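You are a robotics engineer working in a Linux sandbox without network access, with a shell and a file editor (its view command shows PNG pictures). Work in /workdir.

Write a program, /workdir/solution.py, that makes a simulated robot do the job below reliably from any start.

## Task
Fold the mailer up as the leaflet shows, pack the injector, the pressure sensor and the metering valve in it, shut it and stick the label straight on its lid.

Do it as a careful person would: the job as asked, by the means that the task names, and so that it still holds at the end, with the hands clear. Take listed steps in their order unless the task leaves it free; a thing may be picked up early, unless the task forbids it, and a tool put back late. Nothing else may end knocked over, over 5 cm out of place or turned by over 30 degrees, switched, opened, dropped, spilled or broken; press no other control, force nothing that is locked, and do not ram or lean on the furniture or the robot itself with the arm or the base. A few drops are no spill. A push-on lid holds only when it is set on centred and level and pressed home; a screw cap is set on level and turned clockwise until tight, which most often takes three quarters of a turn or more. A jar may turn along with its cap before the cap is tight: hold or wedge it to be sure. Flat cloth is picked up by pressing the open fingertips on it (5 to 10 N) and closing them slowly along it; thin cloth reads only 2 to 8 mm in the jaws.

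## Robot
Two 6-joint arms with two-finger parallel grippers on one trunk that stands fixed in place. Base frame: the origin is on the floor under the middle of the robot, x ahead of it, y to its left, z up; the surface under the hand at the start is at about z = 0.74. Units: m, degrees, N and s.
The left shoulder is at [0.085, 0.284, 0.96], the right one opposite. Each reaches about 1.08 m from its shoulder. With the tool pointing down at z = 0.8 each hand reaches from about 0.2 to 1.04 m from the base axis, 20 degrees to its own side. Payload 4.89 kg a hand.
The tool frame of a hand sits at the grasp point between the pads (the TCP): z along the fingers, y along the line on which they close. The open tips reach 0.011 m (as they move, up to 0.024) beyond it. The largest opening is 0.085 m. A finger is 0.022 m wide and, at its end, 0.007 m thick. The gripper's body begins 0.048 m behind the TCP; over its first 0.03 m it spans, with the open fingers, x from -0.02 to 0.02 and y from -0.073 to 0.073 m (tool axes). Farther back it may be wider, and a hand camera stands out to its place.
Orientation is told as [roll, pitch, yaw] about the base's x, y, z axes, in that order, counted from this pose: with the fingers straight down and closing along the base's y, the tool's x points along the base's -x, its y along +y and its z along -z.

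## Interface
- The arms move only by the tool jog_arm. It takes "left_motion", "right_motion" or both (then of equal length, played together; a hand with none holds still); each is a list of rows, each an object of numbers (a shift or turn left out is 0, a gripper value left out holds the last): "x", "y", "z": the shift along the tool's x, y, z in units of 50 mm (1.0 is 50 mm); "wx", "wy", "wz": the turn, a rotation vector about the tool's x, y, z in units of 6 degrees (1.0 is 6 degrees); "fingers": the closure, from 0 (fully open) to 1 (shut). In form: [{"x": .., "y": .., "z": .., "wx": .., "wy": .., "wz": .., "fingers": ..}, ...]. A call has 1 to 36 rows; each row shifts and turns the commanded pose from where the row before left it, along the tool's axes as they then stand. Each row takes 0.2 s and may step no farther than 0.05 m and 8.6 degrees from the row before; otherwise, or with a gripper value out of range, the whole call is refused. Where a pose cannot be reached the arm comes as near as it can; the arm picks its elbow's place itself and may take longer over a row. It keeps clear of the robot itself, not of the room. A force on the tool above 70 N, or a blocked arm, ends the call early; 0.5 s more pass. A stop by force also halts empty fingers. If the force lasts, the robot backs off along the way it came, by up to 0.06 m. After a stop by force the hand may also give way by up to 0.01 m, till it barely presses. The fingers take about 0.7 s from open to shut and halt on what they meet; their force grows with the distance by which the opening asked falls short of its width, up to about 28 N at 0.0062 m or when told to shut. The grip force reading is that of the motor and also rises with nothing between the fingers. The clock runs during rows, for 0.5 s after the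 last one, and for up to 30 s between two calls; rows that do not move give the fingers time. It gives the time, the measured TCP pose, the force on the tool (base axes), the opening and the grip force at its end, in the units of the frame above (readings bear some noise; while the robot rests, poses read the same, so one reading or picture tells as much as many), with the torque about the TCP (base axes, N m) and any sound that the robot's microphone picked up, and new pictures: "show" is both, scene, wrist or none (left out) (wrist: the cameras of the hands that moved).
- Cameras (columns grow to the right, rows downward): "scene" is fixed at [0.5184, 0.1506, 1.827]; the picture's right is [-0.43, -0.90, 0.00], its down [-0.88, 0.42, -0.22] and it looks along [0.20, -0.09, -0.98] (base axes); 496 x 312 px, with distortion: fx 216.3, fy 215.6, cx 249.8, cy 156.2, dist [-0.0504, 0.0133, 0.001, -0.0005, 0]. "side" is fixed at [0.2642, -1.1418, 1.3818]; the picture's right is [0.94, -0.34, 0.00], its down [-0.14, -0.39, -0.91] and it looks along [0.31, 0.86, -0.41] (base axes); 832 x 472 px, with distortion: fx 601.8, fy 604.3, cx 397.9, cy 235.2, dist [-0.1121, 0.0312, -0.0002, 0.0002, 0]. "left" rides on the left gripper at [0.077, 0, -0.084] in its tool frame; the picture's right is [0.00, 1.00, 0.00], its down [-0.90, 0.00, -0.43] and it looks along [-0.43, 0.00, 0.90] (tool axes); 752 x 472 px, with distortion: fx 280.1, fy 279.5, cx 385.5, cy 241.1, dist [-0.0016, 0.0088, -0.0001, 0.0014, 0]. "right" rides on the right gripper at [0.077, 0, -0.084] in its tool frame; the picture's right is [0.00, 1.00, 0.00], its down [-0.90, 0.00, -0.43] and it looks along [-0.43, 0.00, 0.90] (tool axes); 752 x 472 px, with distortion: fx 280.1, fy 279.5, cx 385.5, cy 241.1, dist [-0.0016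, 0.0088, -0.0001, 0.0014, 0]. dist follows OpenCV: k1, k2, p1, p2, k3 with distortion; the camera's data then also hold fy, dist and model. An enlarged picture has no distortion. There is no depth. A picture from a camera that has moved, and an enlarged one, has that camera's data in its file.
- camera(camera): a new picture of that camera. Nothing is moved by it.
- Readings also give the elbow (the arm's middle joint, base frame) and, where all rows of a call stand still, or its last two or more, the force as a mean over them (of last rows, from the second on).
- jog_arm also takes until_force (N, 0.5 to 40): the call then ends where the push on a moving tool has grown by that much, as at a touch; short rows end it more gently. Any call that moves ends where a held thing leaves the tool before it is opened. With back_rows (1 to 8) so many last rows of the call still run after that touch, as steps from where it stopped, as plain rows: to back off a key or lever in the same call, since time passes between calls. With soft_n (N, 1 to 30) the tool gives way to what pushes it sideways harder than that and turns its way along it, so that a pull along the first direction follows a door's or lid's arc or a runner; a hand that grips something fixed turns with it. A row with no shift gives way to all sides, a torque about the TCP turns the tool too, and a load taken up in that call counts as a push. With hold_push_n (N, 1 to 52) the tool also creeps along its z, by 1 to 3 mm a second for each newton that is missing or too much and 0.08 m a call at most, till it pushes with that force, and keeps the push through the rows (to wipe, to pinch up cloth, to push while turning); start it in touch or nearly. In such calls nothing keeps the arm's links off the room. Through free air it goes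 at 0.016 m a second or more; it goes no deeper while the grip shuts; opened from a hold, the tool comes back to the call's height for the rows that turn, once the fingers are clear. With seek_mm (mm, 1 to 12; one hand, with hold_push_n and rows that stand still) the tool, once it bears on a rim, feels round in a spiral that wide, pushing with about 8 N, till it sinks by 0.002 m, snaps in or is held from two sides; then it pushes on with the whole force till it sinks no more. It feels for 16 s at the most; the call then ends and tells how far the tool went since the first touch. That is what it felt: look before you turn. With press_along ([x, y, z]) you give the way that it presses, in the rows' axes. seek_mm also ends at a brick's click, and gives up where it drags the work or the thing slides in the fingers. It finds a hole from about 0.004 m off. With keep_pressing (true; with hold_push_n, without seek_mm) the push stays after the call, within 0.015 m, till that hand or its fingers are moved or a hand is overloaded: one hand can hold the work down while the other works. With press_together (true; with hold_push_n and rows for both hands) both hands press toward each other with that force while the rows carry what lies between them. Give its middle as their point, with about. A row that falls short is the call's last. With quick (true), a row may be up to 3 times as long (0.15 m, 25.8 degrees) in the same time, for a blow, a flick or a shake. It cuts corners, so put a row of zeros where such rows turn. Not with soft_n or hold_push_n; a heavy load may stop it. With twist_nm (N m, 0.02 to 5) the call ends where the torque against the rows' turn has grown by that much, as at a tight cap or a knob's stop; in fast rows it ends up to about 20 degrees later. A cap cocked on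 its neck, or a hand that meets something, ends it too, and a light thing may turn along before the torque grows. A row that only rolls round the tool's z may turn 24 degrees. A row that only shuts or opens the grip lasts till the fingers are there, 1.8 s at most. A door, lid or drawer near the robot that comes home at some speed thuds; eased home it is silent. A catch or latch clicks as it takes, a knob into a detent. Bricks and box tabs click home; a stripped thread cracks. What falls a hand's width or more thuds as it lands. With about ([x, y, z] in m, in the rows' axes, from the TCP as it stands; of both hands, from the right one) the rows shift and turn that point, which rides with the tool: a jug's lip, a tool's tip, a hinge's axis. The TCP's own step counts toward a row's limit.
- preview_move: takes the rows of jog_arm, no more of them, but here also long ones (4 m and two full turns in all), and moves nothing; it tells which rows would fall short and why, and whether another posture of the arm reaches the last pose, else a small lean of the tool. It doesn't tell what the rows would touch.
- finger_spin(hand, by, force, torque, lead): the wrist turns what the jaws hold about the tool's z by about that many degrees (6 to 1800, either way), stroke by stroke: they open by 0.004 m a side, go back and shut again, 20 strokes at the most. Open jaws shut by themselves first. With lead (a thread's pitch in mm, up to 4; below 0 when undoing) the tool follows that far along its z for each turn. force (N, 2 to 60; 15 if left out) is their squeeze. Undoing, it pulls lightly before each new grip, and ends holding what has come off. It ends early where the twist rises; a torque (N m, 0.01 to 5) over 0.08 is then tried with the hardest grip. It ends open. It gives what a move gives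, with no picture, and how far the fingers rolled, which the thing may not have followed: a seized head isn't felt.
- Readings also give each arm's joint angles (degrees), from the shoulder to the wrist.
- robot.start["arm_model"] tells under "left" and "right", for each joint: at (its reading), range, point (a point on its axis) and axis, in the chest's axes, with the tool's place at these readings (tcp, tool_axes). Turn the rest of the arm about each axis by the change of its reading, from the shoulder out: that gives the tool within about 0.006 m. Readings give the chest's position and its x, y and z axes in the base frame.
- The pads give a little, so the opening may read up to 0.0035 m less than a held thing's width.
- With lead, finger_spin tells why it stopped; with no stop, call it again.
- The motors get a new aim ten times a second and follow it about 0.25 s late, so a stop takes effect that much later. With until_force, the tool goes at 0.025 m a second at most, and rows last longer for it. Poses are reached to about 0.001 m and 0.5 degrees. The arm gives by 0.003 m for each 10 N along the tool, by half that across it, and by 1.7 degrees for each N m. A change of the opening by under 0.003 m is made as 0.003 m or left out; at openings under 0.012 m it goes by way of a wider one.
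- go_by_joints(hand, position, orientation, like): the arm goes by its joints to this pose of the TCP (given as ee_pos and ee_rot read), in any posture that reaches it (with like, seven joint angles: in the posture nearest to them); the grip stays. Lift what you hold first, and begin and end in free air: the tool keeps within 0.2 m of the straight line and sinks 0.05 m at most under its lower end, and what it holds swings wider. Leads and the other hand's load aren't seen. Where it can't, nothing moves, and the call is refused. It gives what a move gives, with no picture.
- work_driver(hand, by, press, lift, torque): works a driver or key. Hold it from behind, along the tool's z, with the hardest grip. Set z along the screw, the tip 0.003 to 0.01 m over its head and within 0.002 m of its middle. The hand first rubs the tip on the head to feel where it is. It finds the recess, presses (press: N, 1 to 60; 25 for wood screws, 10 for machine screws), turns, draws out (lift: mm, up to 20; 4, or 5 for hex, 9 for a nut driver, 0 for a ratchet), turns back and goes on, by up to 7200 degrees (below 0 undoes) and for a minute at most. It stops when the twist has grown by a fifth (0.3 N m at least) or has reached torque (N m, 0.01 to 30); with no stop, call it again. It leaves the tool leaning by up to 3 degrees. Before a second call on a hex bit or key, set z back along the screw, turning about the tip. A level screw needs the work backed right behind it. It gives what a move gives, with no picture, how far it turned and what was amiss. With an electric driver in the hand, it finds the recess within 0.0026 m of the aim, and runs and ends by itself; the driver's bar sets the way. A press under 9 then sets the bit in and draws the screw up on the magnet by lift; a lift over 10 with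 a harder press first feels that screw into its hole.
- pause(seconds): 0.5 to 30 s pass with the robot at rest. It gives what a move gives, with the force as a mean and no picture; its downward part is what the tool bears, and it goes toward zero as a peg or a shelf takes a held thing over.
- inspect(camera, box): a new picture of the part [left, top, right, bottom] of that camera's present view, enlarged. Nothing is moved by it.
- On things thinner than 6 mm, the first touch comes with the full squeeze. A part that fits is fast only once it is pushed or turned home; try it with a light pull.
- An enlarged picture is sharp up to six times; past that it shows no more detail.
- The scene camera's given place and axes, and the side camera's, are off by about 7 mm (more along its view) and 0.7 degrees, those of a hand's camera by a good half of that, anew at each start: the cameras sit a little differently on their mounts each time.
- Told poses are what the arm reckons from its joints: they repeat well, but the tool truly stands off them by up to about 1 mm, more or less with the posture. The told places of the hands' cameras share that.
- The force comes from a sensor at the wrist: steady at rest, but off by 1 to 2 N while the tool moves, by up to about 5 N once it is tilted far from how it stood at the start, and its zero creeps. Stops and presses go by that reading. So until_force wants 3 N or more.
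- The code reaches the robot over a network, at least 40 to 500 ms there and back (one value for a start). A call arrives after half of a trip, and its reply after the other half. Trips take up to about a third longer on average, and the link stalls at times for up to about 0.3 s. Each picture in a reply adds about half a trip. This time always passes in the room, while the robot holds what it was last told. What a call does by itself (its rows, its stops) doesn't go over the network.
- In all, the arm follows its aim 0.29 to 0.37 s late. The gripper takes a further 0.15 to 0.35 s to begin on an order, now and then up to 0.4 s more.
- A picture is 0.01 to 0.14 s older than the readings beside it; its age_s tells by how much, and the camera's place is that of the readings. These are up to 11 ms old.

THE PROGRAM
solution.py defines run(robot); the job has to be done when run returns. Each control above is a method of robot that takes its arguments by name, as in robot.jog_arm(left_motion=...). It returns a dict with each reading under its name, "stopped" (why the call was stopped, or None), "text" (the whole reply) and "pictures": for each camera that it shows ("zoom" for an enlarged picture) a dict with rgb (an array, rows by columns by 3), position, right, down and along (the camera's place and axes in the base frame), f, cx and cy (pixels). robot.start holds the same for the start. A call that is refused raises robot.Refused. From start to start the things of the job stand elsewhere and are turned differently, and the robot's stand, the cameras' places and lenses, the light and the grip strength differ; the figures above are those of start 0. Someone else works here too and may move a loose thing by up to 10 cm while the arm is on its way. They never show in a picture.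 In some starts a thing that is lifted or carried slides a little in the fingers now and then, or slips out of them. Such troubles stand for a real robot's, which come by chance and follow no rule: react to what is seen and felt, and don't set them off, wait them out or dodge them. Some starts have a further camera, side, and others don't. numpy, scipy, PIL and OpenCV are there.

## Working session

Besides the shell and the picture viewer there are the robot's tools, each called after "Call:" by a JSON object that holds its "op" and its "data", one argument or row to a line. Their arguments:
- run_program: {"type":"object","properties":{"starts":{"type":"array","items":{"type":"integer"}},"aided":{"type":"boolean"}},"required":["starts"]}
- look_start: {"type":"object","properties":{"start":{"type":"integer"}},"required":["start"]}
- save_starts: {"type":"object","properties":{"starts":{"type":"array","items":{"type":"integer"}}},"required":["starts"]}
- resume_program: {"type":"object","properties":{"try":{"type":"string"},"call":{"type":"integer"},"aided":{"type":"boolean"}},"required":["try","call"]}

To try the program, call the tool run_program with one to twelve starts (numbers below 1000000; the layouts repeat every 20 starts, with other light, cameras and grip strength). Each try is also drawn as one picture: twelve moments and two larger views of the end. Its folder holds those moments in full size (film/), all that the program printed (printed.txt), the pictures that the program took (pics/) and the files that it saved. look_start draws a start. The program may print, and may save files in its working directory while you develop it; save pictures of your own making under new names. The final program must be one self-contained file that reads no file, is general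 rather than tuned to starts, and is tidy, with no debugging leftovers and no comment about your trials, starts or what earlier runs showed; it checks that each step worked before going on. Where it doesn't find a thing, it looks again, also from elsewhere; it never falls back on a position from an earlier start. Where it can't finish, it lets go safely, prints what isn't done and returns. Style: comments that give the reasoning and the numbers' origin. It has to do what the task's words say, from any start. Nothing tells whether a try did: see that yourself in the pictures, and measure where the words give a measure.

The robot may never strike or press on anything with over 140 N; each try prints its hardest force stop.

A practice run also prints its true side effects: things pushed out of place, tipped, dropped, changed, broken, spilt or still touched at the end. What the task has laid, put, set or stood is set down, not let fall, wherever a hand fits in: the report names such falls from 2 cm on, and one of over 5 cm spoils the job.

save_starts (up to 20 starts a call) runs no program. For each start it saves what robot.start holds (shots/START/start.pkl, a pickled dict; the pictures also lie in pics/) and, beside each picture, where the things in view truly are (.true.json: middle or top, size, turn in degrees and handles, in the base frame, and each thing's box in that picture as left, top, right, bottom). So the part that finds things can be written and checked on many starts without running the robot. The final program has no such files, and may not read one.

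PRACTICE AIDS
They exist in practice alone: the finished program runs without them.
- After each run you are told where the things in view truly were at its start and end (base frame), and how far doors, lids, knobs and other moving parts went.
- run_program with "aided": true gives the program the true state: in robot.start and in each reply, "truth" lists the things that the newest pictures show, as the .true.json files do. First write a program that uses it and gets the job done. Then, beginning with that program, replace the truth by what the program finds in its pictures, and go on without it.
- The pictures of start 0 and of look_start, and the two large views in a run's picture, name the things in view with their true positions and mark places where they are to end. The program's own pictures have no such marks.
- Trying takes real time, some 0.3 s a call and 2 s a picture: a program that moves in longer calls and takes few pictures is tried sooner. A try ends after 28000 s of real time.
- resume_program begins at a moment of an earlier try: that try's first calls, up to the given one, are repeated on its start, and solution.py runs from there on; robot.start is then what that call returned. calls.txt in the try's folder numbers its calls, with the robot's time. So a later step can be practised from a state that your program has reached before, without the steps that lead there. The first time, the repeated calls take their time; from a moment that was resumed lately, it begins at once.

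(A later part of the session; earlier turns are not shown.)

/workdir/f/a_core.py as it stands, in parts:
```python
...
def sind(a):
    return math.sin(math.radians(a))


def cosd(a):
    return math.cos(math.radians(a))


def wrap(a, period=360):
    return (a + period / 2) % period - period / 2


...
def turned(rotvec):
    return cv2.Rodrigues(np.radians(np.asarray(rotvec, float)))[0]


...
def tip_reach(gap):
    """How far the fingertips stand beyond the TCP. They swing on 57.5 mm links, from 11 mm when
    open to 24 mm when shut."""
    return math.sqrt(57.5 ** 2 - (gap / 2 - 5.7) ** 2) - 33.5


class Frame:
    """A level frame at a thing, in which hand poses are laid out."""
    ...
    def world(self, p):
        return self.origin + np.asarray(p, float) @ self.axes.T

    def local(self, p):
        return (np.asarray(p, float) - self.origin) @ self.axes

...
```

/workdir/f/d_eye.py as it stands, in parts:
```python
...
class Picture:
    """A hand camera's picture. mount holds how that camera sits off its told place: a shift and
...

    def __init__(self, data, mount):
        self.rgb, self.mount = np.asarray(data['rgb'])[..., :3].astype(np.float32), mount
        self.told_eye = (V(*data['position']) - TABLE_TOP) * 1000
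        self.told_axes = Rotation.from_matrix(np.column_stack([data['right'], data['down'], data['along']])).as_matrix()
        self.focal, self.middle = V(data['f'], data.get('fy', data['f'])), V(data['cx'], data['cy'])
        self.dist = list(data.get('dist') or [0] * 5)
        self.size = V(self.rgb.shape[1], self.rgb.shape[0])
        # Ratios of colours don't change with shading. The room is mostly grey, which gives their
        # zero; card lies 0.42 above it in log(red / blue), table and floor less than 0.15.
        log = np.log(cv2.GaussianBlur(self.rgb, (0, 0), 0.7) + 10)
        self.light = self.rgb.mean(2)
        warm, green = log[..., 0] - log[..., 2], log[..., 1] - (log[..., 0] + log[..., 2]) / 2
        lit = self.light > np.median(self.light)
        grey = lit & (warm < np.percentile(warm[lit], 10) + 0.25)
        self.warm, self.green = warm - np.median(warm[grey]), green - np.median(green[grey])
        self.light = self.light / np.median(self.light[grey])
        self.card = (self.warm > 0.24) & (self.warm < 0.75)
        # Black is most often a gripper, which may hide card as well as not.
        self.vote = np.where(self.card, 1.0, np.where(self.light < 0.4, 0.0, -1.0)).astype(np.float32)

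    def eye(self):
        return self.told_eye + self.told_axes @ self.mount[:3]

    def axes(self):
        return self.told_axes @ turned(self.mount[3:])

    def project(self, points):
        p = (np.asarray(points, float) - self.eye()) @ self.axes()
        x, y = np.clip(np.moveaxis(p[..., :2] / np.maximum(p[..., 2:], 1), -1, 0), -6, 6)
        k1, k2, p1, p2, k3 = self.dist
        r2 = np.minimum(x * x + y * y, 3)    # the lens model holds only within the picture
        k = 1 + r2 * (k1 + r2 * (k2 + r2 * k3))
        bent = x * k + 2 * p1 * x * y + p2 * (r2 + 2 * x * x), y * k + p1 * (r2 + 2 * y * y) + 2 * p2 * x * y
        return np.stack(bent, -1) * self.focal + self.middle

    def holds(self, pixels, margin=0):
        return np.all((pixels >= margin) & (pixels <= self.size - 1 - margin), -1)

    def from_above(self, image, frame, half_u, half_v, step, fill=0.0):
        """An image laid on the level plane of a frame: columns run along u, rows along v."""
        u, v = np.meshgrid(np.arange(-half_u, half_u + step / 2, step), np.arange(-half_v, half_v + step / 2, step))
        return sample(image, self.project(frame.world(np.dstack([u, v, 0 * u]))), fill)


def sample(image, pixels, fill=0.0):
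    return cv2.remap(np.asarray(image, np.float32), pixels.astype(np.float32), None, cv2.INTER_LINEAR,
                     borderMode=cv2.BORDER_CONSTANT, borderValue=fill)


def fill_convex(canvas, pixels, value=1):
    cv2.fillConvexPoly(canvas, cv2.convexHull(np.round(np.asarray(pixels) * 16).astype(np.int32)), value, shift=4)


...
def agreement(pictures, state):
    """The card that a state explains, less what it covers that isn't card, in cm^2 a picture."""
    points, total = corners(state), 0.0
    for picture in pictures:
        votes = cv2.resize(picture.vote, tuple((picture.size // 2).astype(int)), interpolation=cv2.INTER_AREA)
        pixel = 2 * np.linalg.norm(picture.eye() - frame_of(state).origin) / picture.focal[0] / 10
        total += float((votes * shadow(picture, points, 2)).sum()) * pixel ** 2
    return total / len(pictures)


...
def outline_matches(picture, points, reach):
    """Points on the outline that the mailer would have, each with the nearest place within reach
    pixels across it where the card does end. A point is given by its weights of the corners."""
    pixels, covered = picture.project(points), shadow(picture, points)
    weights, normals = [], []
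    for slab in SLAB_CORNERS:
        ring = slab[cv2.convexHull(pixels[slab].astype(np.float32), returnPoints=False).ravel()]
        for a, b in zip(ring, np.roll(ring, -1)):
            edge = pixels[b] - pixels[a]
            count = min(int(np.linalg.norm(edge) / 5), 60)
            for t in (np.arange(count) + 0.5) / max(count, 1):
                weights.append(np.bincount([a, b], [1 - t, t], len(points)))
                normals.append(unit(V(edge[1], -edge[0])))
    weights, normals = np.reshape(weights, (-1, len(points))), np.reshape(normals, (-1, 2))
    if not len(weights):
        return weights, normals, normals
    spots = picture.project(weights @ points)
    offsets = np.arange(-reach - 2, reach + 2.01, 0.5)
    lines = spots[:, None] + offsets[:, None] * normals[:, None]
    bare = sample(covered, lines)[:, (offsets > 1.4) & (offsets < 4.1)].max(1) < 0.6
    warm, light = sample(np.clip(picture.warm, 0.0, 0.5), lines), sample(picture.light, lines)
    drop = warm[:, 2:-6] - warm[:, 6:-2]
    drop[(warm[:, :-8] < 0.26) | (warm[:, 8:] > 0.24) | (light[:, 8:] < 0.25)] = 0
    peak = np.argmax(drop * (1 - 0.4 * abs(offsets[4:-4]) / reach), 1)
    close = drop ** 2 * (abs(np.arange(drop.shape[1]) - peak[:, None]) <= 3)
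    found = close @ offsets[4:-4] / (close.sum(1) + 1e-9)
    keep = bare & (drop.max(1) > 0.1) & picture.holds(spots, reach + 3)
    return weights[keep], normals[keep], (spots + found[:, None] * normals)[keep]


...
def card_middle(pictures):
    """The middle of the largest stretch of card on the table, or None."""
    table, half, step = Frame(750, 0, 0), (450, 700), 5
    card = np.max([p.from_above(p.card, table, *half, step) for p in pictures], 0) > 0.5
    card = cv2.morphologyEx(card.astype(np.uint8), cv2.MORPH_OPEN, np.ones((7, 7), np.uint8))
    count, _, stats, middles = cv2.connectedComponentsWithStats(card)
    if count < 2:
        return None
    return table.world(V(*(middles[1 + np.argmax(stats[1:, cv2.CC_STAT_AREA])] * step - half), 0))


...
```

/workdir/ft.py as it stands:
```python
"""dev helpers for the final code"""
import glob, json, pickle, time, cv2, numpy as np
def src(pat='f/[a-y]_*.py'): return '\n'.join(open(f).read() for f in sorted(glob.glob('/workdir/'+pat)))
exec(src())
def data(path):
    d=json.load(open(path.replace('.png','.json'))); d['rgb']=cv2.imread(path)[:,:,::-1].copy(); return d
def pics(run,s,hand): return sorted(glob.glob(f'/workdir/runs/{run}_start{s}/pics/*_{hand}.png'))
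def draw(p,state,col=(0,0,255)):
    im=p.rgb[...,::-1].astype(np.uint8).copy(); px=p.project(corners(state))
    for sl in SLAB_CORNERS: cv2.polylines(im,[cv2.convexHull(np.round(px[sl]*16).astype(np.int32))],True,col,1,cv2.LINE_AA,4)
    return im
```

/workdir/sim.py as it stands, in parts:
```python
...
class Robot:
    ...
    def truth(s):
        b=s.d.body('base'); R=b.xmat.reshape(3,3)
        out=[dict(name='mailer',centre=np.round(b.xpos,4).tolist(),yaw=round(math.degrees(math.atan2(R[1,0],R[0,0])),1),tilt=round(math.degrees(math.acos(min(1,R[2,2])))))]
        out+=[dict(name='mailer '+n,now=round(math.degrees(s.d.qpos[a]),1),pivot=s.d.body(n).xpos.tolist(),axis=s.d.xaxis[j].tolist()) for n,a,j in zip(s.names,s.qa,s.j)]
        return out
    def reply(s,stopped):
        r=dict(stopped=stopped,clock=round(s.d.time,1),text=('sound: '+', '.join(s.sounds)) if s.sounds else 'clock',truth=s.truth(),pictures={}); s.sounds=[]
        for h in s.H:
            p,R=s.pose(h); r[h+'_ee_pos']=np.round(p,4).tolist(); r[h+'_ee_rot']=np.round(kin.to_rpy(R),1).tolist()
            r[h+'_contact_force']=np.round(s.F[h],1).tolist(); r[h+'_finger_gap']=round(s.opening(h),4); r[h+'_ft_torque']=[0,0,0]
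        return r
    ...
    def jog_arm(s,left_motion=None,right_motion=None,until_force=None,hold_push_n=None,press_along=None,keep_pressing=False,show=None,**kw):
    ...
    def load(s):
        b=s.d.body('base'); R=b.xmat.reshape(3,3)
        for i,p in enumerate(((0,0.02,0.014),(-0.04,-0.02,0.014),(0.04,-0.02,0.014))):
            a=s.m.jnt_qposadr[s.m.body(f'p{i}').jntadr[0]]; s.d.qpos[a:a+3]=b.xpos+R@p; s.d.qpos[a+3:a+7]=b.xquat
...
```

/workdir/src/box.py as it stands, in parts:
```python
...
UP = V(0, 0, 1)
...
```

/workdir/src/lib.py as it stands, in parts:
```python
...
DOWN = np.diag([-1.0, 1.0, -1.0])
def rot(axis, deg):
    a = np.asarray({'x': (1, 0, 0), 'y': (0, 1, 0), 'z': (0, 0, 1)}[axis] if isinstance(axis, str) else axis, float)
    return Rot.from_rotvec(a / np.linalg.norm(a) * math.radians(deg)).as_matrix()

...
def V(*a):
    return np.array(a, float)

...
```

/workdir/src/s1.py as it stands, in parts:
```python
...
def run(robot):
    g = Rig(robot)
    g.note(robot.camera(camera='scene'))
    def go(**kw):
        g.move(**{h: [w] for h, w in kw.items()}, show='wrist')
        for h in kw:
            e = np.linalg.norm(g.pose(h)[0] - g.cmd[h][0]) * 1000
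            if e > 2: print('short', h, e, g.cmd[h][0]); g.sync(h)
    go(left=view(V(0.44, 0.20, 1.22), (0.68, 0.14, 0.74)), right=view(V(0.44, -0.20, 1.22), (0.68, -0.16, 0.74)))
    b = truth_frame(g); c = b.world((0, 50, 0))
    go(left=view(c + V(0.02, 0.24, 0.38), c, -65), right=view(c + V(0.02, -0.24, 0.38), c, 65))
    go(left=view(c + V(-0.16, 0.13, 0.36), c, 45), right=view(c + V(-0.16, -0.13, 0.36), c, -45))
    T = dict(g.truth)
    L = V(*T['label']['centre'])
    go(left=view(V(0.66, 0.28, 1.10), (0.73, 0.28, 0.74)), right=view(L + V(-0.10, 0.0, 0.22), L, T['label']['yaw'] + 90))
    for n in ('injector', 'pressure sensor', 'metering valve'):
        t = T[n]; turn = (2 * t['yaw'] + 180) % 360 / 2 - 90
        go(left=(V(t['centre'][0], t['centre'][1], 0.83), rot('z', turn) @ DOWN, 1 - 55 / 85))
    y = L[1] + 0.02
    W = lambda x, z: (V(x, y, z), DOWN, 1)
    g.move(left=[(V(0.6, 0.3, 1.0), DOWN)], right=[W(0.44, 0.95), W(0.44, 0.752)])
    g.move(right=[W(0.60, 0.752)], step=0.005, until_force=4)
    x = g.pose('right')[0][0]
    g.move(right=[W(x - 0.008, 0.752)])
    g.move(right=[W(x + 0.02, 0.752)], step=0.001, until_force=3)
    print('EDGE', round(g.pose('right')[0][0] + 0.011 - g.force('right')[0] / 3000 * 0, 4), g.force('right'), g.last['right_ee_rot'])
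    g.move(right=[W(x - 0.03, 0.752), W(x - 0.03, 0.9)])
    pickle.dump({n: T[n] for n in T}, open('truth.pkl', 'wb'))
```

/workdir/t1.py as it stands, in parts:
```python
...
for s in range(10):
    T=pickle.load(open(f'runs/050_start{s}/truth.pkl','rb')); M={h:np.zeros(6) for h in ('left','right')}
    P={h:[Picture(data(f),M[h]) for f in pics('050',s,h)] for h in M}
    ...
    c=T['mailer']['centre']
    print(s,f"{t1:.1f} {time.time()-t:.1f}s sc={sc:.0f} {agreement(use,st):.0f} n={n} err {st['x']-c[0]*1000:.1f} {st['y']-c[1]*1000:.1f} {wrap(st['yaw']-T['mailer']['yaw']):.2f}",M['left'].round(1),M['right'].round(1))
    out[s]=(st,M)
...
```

View /workdir/v/a.png

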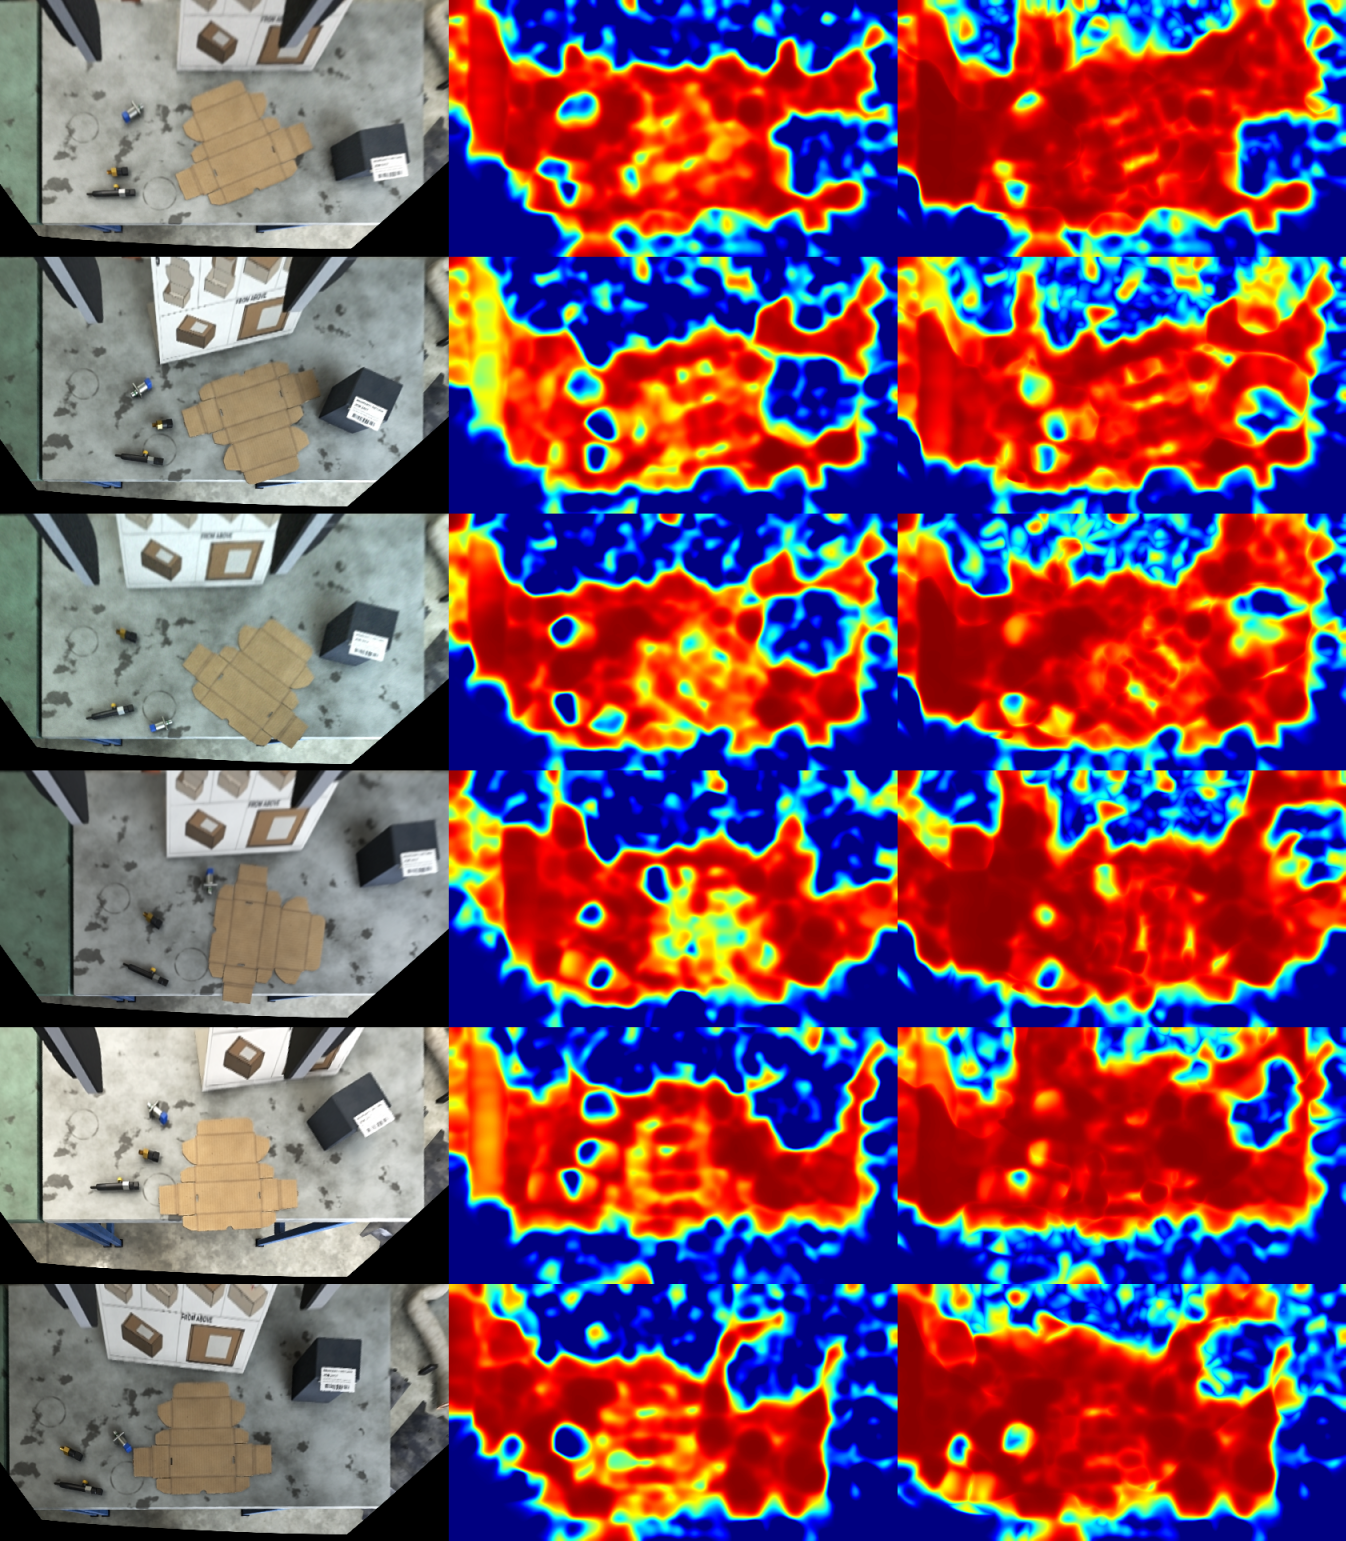

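```bash
cd /workdir
cat runs/0[0-4]*/printed.txt | grep -o ">> .*\|STOP: .*" | sed -E 's/[0-9]+(\.[0-9]+)?/N/g' | cut -c1-260 | sort | uniq -c | sort -rn | head -20; head -c 700 runs/050_start1/calls.txt; python3 -c "
import pickle;d=pickle.load(open('shots/0/start.pkl','rb'));print(list(d), d['pictures']['left'].keys())"
```

```text
     16 >> ['stops so far: N, the hardest at N N']
     11 >> ['stopped in row N (right hand): the held thing left the tool; the commanded pose is now the measured one']
      8 >> ['stops so far: N, the hardest at N N', 'stopped in row N (right hand): the force on the tool passed its limit at N N (the readings are from after the stop); the commanded pose is now the measured one']
      5 >> ['stopped in row N (left hand): the held thing left the tool; the commanded pose is now the measured one']
      4 STOP: stopped in row N (right hand): the force on the tool changed by as muc 
      3 STOP: stopped in row N (right hand): the force on the tool changed by as mu 
      3 >> ['heard: click']
      3 >> ["stopped in row N (left hand): the force on the tool changed by as much as was asked; the commanded pose now lies on the row's line, as far along as the tool got"]
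      2 STOP: stopped in row N (right hand): the force on the tool changed by as much as was asked; the commanded pose now lies on the row's line, as far along as the tool got ["right joints allow a turn about the tool's z of: [N, -N]", "stopped in row N (right hand):
      1 STOP: stopped in row N (left hand): the force on the tool passed its limit a ['stops so far: N, the hardest at N N']
      1 STOP: stopped in row N (left hand): the force on the tool changed by as much as was asked; the commanded pose now lies on the row's line, as far along as the tool got ["left joints allow a turn about the tool's z of: [N, -N]", "stopped in row N (left hand): th
      1 >> ['left hand out of reach, approached as far as the arm can: row N (row N: joint N at its end (N is at the shoulder); short by N m and N degrees)']
1 0.1 s camera
2 2.0 s jog_arm
3 5.0 s jog_arm
4 8.7 s jog_arm
5 11.1 s jog_arm
6 14.3 s jog_arm
7 19.4 s jog_arm
8 21.0 s jog_arm
9 24.4 s jog_arm
10 27.5 s jog_arm
11 28.4 s jog_arm
12 31.2 s jog_arm
13 33.0 s jog_arm
['stopped', 'text', 'clock', 'left_ee_pos', 'left_ee_rot', 'left_contact_force', 'left_ft_torque', 'left_finger_gap', 'left_grip_force', 'left_joint angles', 'left_elbow', 'right_ee_pos', 'right_ee_rot', 'right_contact_force', 'right_ft_torque', 'right_finger_gap', 'right_grip_force', 'right_joint angles', 'right_elbow', 'chest position', 'chest axes', 'pictures', 'arm_model'] dict_keys(['position', 'right', 'down', 'along', 'f', 'cx', 'cy', 'fy', 'dist', 'model', 'age_s', 'rgb'])
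```

```bash
cd /workdir && cat > f/b_rig.py <<'EOF'

# ---------------------------------------------------------------- the arms

class Bump(Exception):
    """A hand was stopped by something in its way."""


class Rig:
    """Moves the hands through waypoints (TCP, tool axes, opening). What a waypoint leaves out or
    gives as None stays as it was, so () is a fifth of a second at rest."""

    def __init__(self, robot):
        self.robot, self.reply = robot, robot.start
        self.aim = {s: self.pose(s) for s in HAND}
        self.clicks = 0

    def pose(self, s):
        roll, pitch, yaw = self.reply[HAND[s] + '_ee_rot']
        return ((V(*self.reply[HAND[s] + '_ee_pos']) - TABLE_TOP) * 1000,
                rot('z', yaw) @ rot('y', pitch) @ rot('x', roll) @ DOWN)

    def force(self, s):
        return V(*self.reply[HAND[s] + '_contact_force'])

    def gap(self, s):
        return self.reply[HAND[s] + '_finger_gap'] * 1000

    def tip(self, s):
        p, axes = self.pose(s)
        return p + axes[:, 2] * tip_reach(min(max(self.gap(s), 0), OPEN))

    def sync(self, s):
        """Takes the measured pose for the commanded one, which stops and presses change."""
        self.aim[s] = self.pose(s)

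    def subdivide(self, paths, step, turn):
        """The same paths in steps short enough for a row, as many for one hand as for the other."""
        fine, now = {s: [] for s in paths}, dict(self.aim)
        for i in range(max(map(len, paths.values()))):
            legs, count = {}, 1
            for s, path in paths.items():
                p, axes, gap = (*(path[i] if i < len(path) else ()), None, None, None)[:3]
                p0, axes0 = now[s]
                now[s] = (p0 if p is None else p, axes0 if axes is None else axes)
                shift, swing = now[s][0] - p0, Rotation.from_matrix(axes0.T @ now[s][1]).as_rotvec(degrees=True)
                count = max(count, math.ceil(max(np.linalg.norm(shift) / step, np.linalg.norm(swing) / turn) - 1e-6))
                legs[s] = p0, axes0, shift, swing, gap
            for s, (p0, axes0, shift, swing, gap) in legs.items():
                fine[s] += [(p0 + shift * k, axes0 @ turned(swing * k), gap) for k in np.arange(1, count + 1) / count]
        return fine

    def rows(self, s, path):
        rows, (p0, axes0) = [], self.aim[s]
        for p, axes, gap in path:
            swing = Rotation.from_matrix(axes0.T @ axes).as_rotvec(degrees=True)
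            rows.append(dict(zip(('x', 'y', 'z', 'wx', 'wy', 'wz'), np.r_[(p - p0) @ axes0 / 50, swing / 6].tolist())))
            if gap is not None:
                rows[-1]['fingers'] = float(np.clip(1 - gap / OPEN, 0, 1))
            p0, axes0 = p, axes
        return rows

    def move(self, paths, step=40, turn=8, carrying=False, **options):
        """Plays a path for each side in paths. Returns None, 'touch' where until_force ended it,
        or 'lost' where the thing it was carrying left the fingers."""
        paths, restarts = self.subdivide(paths, step, turn), 0
        while any(paths.values()):
            motions = {HAND[s] + '_motion': self.rows(s, path[:36]) for s, path in paths.items()}
            self.reply = self.robot.jog_arm(**motions, **options)
            self.clicks += 'click' in self.reply['text']
            stopped = self.reply['stopped']
            DEV.reply(self, paths, options)  #dev
            if not stopped:
                self.aim.update({s: path[:36][-1][:2] for s, path in paths.items()})
                paths = {s: path[36:] for s, path in paths.items()}
                continue
            for s in HAND:
                self.sync(s)
            if 'as was asked' in stopped:
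                return 'touch'
            if 'left the tool' not in stopped or restarts > 5:
                raise Bump(stopped)
            if carrying:
                return 'lost'
            # Card that slides out from between the fingers also counts as a loss, and is none.
            row = re.search(r'row (\d+)', stopped)
            done, restarts = int(row.group(1)) - 1 if row else 0, restarts + 1
            paths = self.subdivide({s: path[done:] or path[-1:] for s, path in paths.items()}, step, turn)
        return None

    def go(self, s, *path, **options):
        return self.move({s: list(path)}, **options)

    def press(self, s, force, *path, **options):
        """Pushes straight down with that force, along a path or on the spot till the hand is next moved."""
        down = (-UP @ self.aim[s][1]).tolist()
        if path:
            self.go(s, *path, hold_push_n=force, press_along=down, **options)
        else:
            self.go(s, *[()] * options.get('rows', 5), hold_push_n=force, press_along=down, keep_pressing=True)

    def lift_off(self, s, height=110, gap=None):
        """Ends a press. The commanded pose is only known again once the hand is free."""
        self.sync(s)
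        p = self.aim[s][0]
        self.go(s, (p + 45 * UP,), (), step=9)
        self.sync(s)
        self.go(s, (p + height * UP, None, gap))

EOF
python3 - <<'EOF'
s=open('/workdir/f/d_eye.py').read()
s=s.replace('''    def __init__(self, data, mount):''','''    def __init__(self, data, mount, gap=OPEN):''')
s=s.replace('''        lit = self.light > np.median(self.light)
''','''        self.clear = self.clear_of_gripper(gap)
        lit = self.clear & (self.light > np.percentile(self.light[self.clear], 30))
''')
s=s.replace('''        self.card = (self.warm > 0.24) & (self.warm < 0.75)
        # Black is most often a gripper, which may hide card as well as not.
        self.vote = np.where(self.card, 1.0, np.where(self.light < 0.4, 0.0, -1.0)).astype(np.float32)
''','''        self.card = (self.warm > 0.24) & (self.warm < 0.75)
        # Black is most often the other gripper, which may hide card as well as not.
        vote = np.where(self.card, 1.0, np.where(self.clear & (self.light > 0.4), -1.0, 0.0))
        self.vote = cv2.resize(vote, tuple((self.size // 2).astype(int)), interpolation=cv2.INTER_AREA)

    def clear_of_gripper(self, gap):
        """The pixels that the camera's own gripper doesn't cover, with some room round it."""
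        camera = np.column_stack([V(0, 1, 0), V(-cosd(CAMERA_TILT), 0, -sind(CAMERA_TILT)), V(-sind(CAMERA_TILT), 0, cosd(CAMERA_TILT))])
        inner, tip, canvas = gap / 2 - 3, tip_reach(gap) + 3, np.ones(self.light.shape, np.uint8)
        pad = [(inner, tip), (inner + 14, tip), (inner + 38, tip - 50), (inner, tip - 50)]
        links = [(inner, tip - 42), (inner + 38, tip - 42), (76, -75), (0, -75)]
        for half_width, section in ((14, pad), (23, links), (40, [(0, -62), (45, -62), (45, -75), (0, -75)])):
            for side in (1, -1):
                p = (V(*[(x, side * y, z) for x in (half_width, -half_width) for y, z in section]) - CAMERA_ON_TOOL) @ camera
                fill_convex(canvas, p[:, :2] / p[:, 2:] * self.focal + self.middle, 0)
        return canvas > 0

    def colour(self, name):
        """How much each pixel is of a colour, from 0 to 1. The ramps run from what the table and
        the card reach at most to what the things themselves have."""
        def ramp(image, none, full):
            return np.clip((image - none) / (full - none), 0, 1)

        grey = ramp(abs(self.warm), 0.45, 0.25)
        return self.clear * {
            'gold': lambda: ramp(self.warm, 0.55, 0.85) * ramp(self.green, 0.05, 0.2),
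            'blue': lambda: ramp(self.warm, -0.4, -0.8),
            'green': lambda: ramp(self.green - 0.5 * abs(self.warm), 0.05, 0.3),
            'dark': lambda: ramp(self.light, 0.8, 0.35) * grey,
            'pale': lambda: ramp(cv2.morphologyEx(self.light, cv2.MORPH_CLOSE, np.ones((9, 9))), 0.5, 0.95) * ramp(self.warm, 0.36, 0.1),
        }[name]().astype(np.float32)
''')
s=s.replace('''        votes = cv2.resize(picture.vote, tuple((picture.size // 2).astype(int)), interpolation=cv2.INTER_AREA)
''','').replace('(votes * shadow','(picture.vote * shadow')
s=s.replace('''    keep = bare & (drop.max(1) > 0.1) & picture.holds(spots, reach + 3)''','''    keep = bare & (drop.max(1) > 0.1) & (sample(picture.clear, lines).min(1) > 0.5)''')
s=s.replace('''    def holds(self, pixels, margin=0):
        return np.all((pixels >= margin) & (pixels <= self.size - 1 - margin), -1)

''','')
s=s.replace('''    table, half, step = Frame(750, 0, 0), (450, 700), 5
''','''    table, half, step = Frame(750, 0, 0), (450, 700), 5    # all that the arms can reach
''')
s+='''
# ---------------------------------------------------------------- seeing the other things

class Pattern:
    """How a thing looks from above: rectangles (colour, u0, u1, v0, v1) at one height. The search
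    starts from places that have the first one's colour."""

    def __init__(self, height, *patches):
        self.height, self.patches, self.probes = height, patches, {}
        for colour in dict.fromkeys(patch[0] for patch in patches):
            boxes = [patch[1:] for patch in patches if patch[0] == colour]
            inside = np.vstack([self.rim(box, -d) for box in boxes for d in (1.5, 4, 12)])
            around = np.vstack([self.rim(box, d) for box in boxes for d in (1.5, 4)])
            for u0, u1, v0, v1 in boxes:
                around = around[~np.all((around > (u0 - 1, v0 - 1)) & (around < (u1 + 1, v1 + 1)), 1)]
            self.probes[colour] = inside, around

    @staticmethod
    def rim(box, out):
        u0, u1, v0, v1 = V(*box) + V(-out, out, -out, out)
        if u0 > u1 or v0 > v1:
            return np.zeros((0, 2))
        ring = V((u0, v0), (u1, v0), (u1, v1), (u0, v1), (u0, v0))
        return np.vstack([np.linspace(a, b, int(np.linalg.norm(b - a) / 4) + 2)[:-1] for a, b in zip(ring, ring[1:])])

    def scores(self, picture, maps, poses, height):
        """For poses (x, y, yaw): each colour's mean inside its rectangles, less that around them."""
        turn = np.exp(1j * np.radians(poses[:, 2:]))

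        def mean(colour, probes):
            p = poses[:, :1] + 1j * poses[:, 1:2] + turn * (probes @ (1, 1j))
            return sample(maps[colour], picture.project(np.dstack([p.real, p.imag, 0 * p.real + height]))).mean(1)

        return np.mean([mean(c, inside) - mean(c, around) for c, (inside, around) in self.probes.items()], 0)

    def find(self, picture, near=None, height=None):
        """Matches as (score, frame), the best first: all over the table, or round the frame near."""
        height = self.height if height is None else height
        maps, (key, u0, u1, v0, v1) = {c: picture.colour(c) for c in self.probes}, self.patches[0]
        if near is not None:
            starts = [V([*near.origin[:2], near.yaw])]
        else:
            table, half, step = Frame(750, 0, 0, height), (450, 700), 3
            size = int(min(u1 - u0, v1 - v0) / step) | 1
            blobs = cv2.GaussianBlur(picture.from_above(maps[key], table, *half, step), (0, 0), size / 3)
            peaks = np.argwhere((blobs == cv2.dilate(blobs, np.ones((2 * size + 1,) * 2))) & (blobs > 0.25))
            yaws = np.arange(0, 360, 6.0)
            to_key = np.exp(1j * np.radians(yaws)) * complex(u0 + u1, v0 + v1) / 2
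            seeds = [table.world(V(*(peak[::-1] * step - half), 0)) for peak in sorted(peaks, key=lambda p: -blobs[tuple(p)])[:12]]
            starts = [np.column_stack([x - to_key.real, y - to_key.imag, yaws]) for x, y, _ in seeds]
        grid, matches = np.mgrid[-2:3, -2:3, -2:3].reshape(3, -1).T, []
        for poses in starts:
            for size in (min(u1 - u0, v1 - v0) / 5, 4, 2, 1, 0.5):
                best = poses[np.argmax(self.scores(picture, maps, poses, height))]
                poses = best + grid * V(size, size, min(size, 6))
            scores = self.scores(picture, maps, poses, height)
            x, y, yaw = poses[np.argmax(scores)]
            matches.append((float(scores.max()), Frame(x, y, wrap(yaw), height)))
        return sorted(matches, key=lambda match: -match[0])


# A part's u runs along its axis toward its plug, from the middle of its length.
INJECTOR_BODY = [('dark', 45, 75, -9.5, 9.5), ('dark', -57, 26, -9.5, 9.5), ('dark', -75, -57, -3.5, 3.5)]
PATTERNS = {
    'injector': [Pattern(11, ('gold', 10, 25, 15, 27), *INJECTOR_BODY), Pattern(11, ('gold', 10, 25, -27, -15), *INJECTOR_BODY)],
    'pressure sensor': [Pattern(12, ('gold', -16, -1, -12, 12), ('gold', -31, -16, -6, 6), ('dark', -1, 31, -11, 11))],
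    'metering valve': [Pattern(11, ('blue', 17, 35, -10, 10), ('green', -24, -19, -6.5, 6.5))]}
LABEL_HEIGHT = 75.7                          # as it sticks out of the feeder
LABEL = Pattern(LABEL_HEIGHT, ('pale', -45, 45, -30, 30))
FEEDER = Pattern(LABEL_HEIGHT, ('dark', -60, 60, 30, 111), ('pale', -45, 45, -30, 30))


def table_bounds(left, right):
    """About where the table's near edge and its left end are, from two pictures taken side by side:
    laid on the table's plane, they agree only where they show that plane."""
    table, half, step = Frame(750, 0, 0), (450, 700), 2.5
    xs, ys = (np.arange(-h, h + 1, step) + c for h, c in zip(half, table.origin))

    def grain(picture):
        image = picture.from_above(np.log(picture.light + 0.05), table, *half, step)
        return cv2.GaussianBlur(image, (0, 0), 1.2) - cv2.GaussianBlur(image, (0, 0), 4)

    a, b = grain(left), grain(right)
    ab, aa, bb = (cv2.GaussianBlur(image, (0, 0), 3) for image in (a * b, a * a, b * b))
    agree = np.median((ab / np.sqrt(aa * bb + 1e-10))[abs(ys) < 300], 0) > 0.5
    edge = xs[np.argmax(np.convolve(agree, np.ones(40), 'valid') >= 36) + 4]
    # What stands beside the table may be as high as it, but isn't as grey.
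    strip = (xs > edge + 60) & (xs < edge + 300)
    green, light = (np.median(left.from_above(image, table, *half, step)[:, strip], 1) for image in (left.green, left.light))
    other = (ys > 200) & ((abs(green) > 0.12) | (light < 0.4))
    return float(edge), float(ys[np.argmax(other)] if other.any() else ys[-1])


def leaflet_foot(pictures, edge):
    """A frame at the middle of the leaflet's foot, with v away from the robot. The foot is 415 mm of
    white behind its own shadow, in the same place in all pictures as it lies on the table."""
    best, step = (0, None), 3
    for yaw in range(-116, -63, 2):
        frame = Frame(edge + 450, 0, yaw)
        light = np.min([p.from_above(p.colour('pale') * p.light, frame, 540, 180, step) for p in pictures], 0)
        shade = np.max([p.from_above(np.where(p.clear, p.light, 2), frame, 540, 180, step, 2) for p in pictures], 0)
        rise = cv2.blur(np.clip(light[4:] - shade[:-4], -0.1, 0.25), (415 // step, 1))
        row, column = np.unravel_index(np.argmax(rise), rise.shape)
        if rise[row, column] > best[0]:
            best = rise[row, column], Frame(*frame.world((column * step - 540, (row + 2) * step - 180, 0))[:2], yaw)
    return best[1]

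'''
open('/workdir/f/d_eye.py','w').write(s)
EOF
cat > t4.py <<'EOF'
from ft import *
cal=pickle.load(open('v/cal050.pkl','rb')); ims=[]
OFF={'injector':(0,7.5,0)}
def err(f,t,n): 
    d=Frame(t['centre'][0]*1000,t['centre'][1]*1000,t['yaw']).local(f.world(OFF.get(n,(0,0,0)))); return f"{d[0]:.0f},{d[1]:.0f},{wrap(f.yaw-t['yaw']):.0f}"
for s in range(10):
    st,M=cal[s]; T=pickle.load(open(f'runs/050_start{s}/truth.pkl','rb'))
    P={h:[Picture(data(f),M[h],85 if i<5 else 55) for i,f in enumerate(pics('050',s,h))] for h in M}
    t=time.time(); e,l=table_bounds(P['left'][1],P['right'][1]); lf=leaflet_foot([P['left'][1],P['right'][1]],e)
    o=f"{s} edge {e:.0f} left {l:.0f} leaf {lf.origin[:2].round()} {lf.yaw} {time.time()-t:.1f}s"
    for k,n in enumerate(PATTERNS):
        o+=' | '+n[:3]
        for p in (P['left'][1],P['left'][5+k]):
            m=sorted(sum([q.find(p) for q in PATTERNS[n]],[]),key=lambda m:-m[0])+[(0,None)]
            o+=f" {m[0][0]:.2f}/{m[1][0]:.2f}({err(m[0][1],T[n],n)})"
    o+=' | lab'
    for p in (P['right'][1],P['right'][4]):
        m=FEEDER.find(p)+[(0,None)]; l2=LABEL.find(p,m[0][1])[0]; o+=f" {m[0][0]:.2f}/{m[1][0]:.2f} {l2[0]:.2f}({err(l2[1],T['label'],'')})"
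    print(o,f'{time.time()-t:.1f}s')
    p=P['left'][1 if s%2 else 5]; im=p.rgb[...,::-1].astype(np.uint8).copy(); im[~p.clear]=im[~p.clear]//2+np.uint8([0,0,90])
    cv2.polylines(im,[p.project(lf.world(V((-207,0,0),(207,0,0)))).astype(np.int32)],False,(0,255,0),2)
    if s<6: ims.append(cv2.resize(im,None,fx=0.6,fy=0.6,interpolation=cv2.INTER_AREA))
cv2.imwrite('v/a.png',np.vstack([np.hstack(ims[:3]),np.hstack(ims[3:])]))
EOF
python3 t4.py
```

```text
0 edge 480 left 572 leaf [ 984. -123.] -90 0.3s | inj 0.52/0.41(2,1,2) 0.61/0.55(-2,-1,0) | pre 0.58/0.26(2,2,0) 0.66/0.25(4,0,0) | met 0.35/0.33(51,3,173) 0.49/0.00(25,26,-91) | lab 0.32/0.30 0.38(352,60,40) 0.59/0.18 0.64(-0,-1,0) 0.9s
1 edge 485 left 570 leaf [914.  -4.] -78 0.4s | inj 0.64/0.45(2,2,0) 0.78/0.59(-0,1,-1) | pre 0.38/0.27(3,8,10) 0.62/0.30(1,-1,-0) | met 0.33/0.32(-239,-221,49) 0.47/0.00(56,-4,176) | lab 0.61/0.27 0.68(-0,-1,-0) 0.68/0.38 0.74(-1,-0,-0) 0.9s
2 edge 475 left 572 leaf [973.  95.] -88 0.3s | inj 0.56/0.41(0,1,2) 0.57/0.53(-4,2,2) | pre 0.49/0.31(-1,3,1) 0.75/0.50(-4,0,0) | met 0.42/0.33(52,-3,172) 0.49/0.00(25,25,-88) | lab 0.61/0.33 0.62(-1,-0,0) 0.64/0.26 0.69(-1,-2,0) 0.9s
3 edge 482 left 570 leaf [944. -27.] -92 0.3s | inj 0.54/0.40(2,-1,0) 0.79/0.59(1,2,0) | pre 0.52/0.24(0,1,2) 0.51/0.00(1,0,2) | met 0.39/0.34(28,28,-88) 0.50/0.00(27,27,-89) | lab 0.30/0.28 0.37(313,113,59) 0.58/0.33 0.63(1,-1,0) 1.0s
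4 edge 475 left 572 leaf [982. -43.] -94 0.3s | inj 0.43/0.30(1,3,2) 0.52/0.49(-2,3,2) | pre 0.28/0.17(-45,-80,-107) 0.61/0.30(3,-0,0) | met 0.38/0.31(35,28,-104) 0.49/0.00(28,27,-92) | lab 0.43/0.31 0.47(-2,1,2) 0.62/0.21 0.64(-1,0,0) 0.9s
5 edge 490 left 472 leaf [942. -30.] -86 0.4s | inj 0.59/0.45(1,-0,1) 0.77/0.60(2,0,0) | pre 0.46/0.24(-1,1,0) 0.70/0.33(-3,0,0) | met 0.29/0.23(60,-3,177) 0.48/0.00(58,-2,178) | lab 0.29/0.26 0.23(172,-19,-140) 0.54/0.22 0.57(-1,0,0) 0.9s
6 edge 568 left 570 leaf [1001.   73.] -82 0.4s | inj 0.36/0.35(109,70,84) 0.60/0.53(-3,-2,-0) | pre 0.62/0.00(1,-0,1) 0.71/0.00(-3,-1,1) | met 0.31/0.24(42,-21,122) 0.49/0.00(29,25,-90) | lab 0.40/0.33 0.50(-3,1,1) 0.62/0.19 0.69(-0,-1,0) 0.8s
7 edge 482 left 672 leaf [942. 150.] -96 0.3s | inj 0.57/0.49(1,-1,0) 0.75/0.57(-1,2,0) | pre 0.54/0.26(-6,-0,-0) 0.71/0.30(-5,2,0) | met 0.38/0.33(32,25,-98) 0.49/0.00(28,28,-92) | lab 0.47/0.35 0.54(-3,1,1) 0.55/0.23 0.62(-1,1,0) 0.8s
8 edge 480 left 570 leaf [931.  18.] -104 0.4s | inj 0.55/0.40(1,-0,2) 0.55/0.51(-2,0,1) | pre 0.49/0.30(0,2,1) 0.72/0.33(-4,2,0) | met 0.33/0.31(-326,-141,20) 0.48/0.00(59,-2,177) | lab 0.32/0.26 0.37(215,-289,10) 0.49/0.22 0.53(-2,2,0) 0.9s
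9 edge 482 left 572 leaf [984.  72.] -90 0.4s | inj 0.55/0.37(0,1,2) 0.56/0.52(-3,3,1) | pre 0.41/0.26(1,2,-0) 0.59/0.31(2,2,-0) | met 0.42/0.33(0,-1,-12) 0.47/0.00(59,2,-178) | lab 0.31/0.25 0.34(416,-142,8) 0.58/0.17 0.62(-1,-0,0) 1.0s
```

View /workdir/v/a.png

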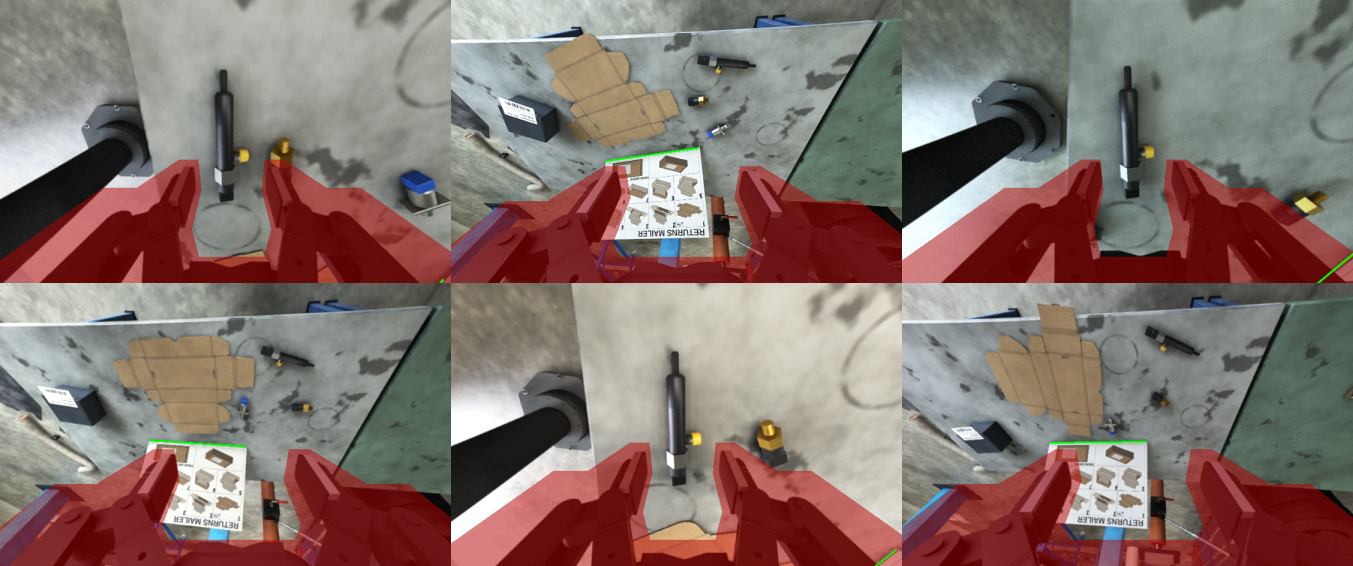

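```bash
cd /workdir && cat > t5.py <<'EOF'
from ft import *
cal=pickle.load(open('v/cal050.pkl','rb')); rows=[]; av={}
for s in range(10):
    st,M=cal[s]; T=pickle.load(open(f'runs/050_start{s}/truth.pkl','rb')); L=pics('050',s,'left'); row=[]
    for k,n in enumerate(PATTERNS):
        t=T[n]; f=Frame(t['centre'][0]*1000,t['centre'][1]*1000,t['yaw'],11)
        for i in (1,4,5+k):
            p=Picture(data(L[i]),M['left'],85 if i<5 else 55)
            a=p.from_above(np.dstack([p.warm,p.green,p.light]),f,85 if k==0 else 45,35,0.5,(np.nan,)*3); av.setdefault((n,i>4),[]).append(a)
            if k==2: row.append(f"{np.nanmax(a[50:90,30:60,1]):.2f}/{np.nanmax(a[50:90,30:60,1]-0.5*abs(a[50:90,30:60,0])):.2f}")
    print(s,row)
out=[]
for c in (False,True):
    A=np.hstack([np.nanmedian(av[n,c],0) for n in PATTERNS])[::-1]
    out+=[cv2.applyColorMap(np.clip(x*255,0,255).astype(np.uint8),cv2.COLORMAP_JET) for x in (A[...,0]/2.4+0.5,A[...,1]+0.2,A[...,2]/1.6)]
im=cv2.resize(np.vstack(out),None,fx=1.5,fy=1.5,interpolation=cv2.INTER_NEAREST); cv2.imwrite('v/a.png',im)
EOF
python3 t5.py 2>&1 | grep -v -i warn
```

```text
  if k==2: row.append(f"{np.nanmax(a[50:90,30:60,1]):.2f}/{np.nanmax(a[50:90,30:60,1]-0.5*abs(a[50:90,30:60,0])):.2f}")
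0 ['0.09/0.07', '0.21/0.17', '0.57/0.49']
1 ['0.24/0.18', '0.40/0.34', '0.69/0.62']
2 ['0.25/0.21', 'nan/nan', '0.59/0.51']
3 ['0.13/0.12', '0.30/0.28', '0.55/0.49']
4 ['0.07/0.06', '0.25/0.25', '0.48/0.45']
5 ['0.13/0.13', '0.33/0.29', '0.74/0.63']
6 ['0.06/0.05', '0.35/0.34', '0.61/0.55']
7 ['0.21/0.17', '0.42/0.40', '0.66/0.59']
8 ['0.23/0.19', '0.38/0.31', '0.67/0.60']
9 ['0.23/0.23', '0.37/0.34', '0.65/0.59']
```

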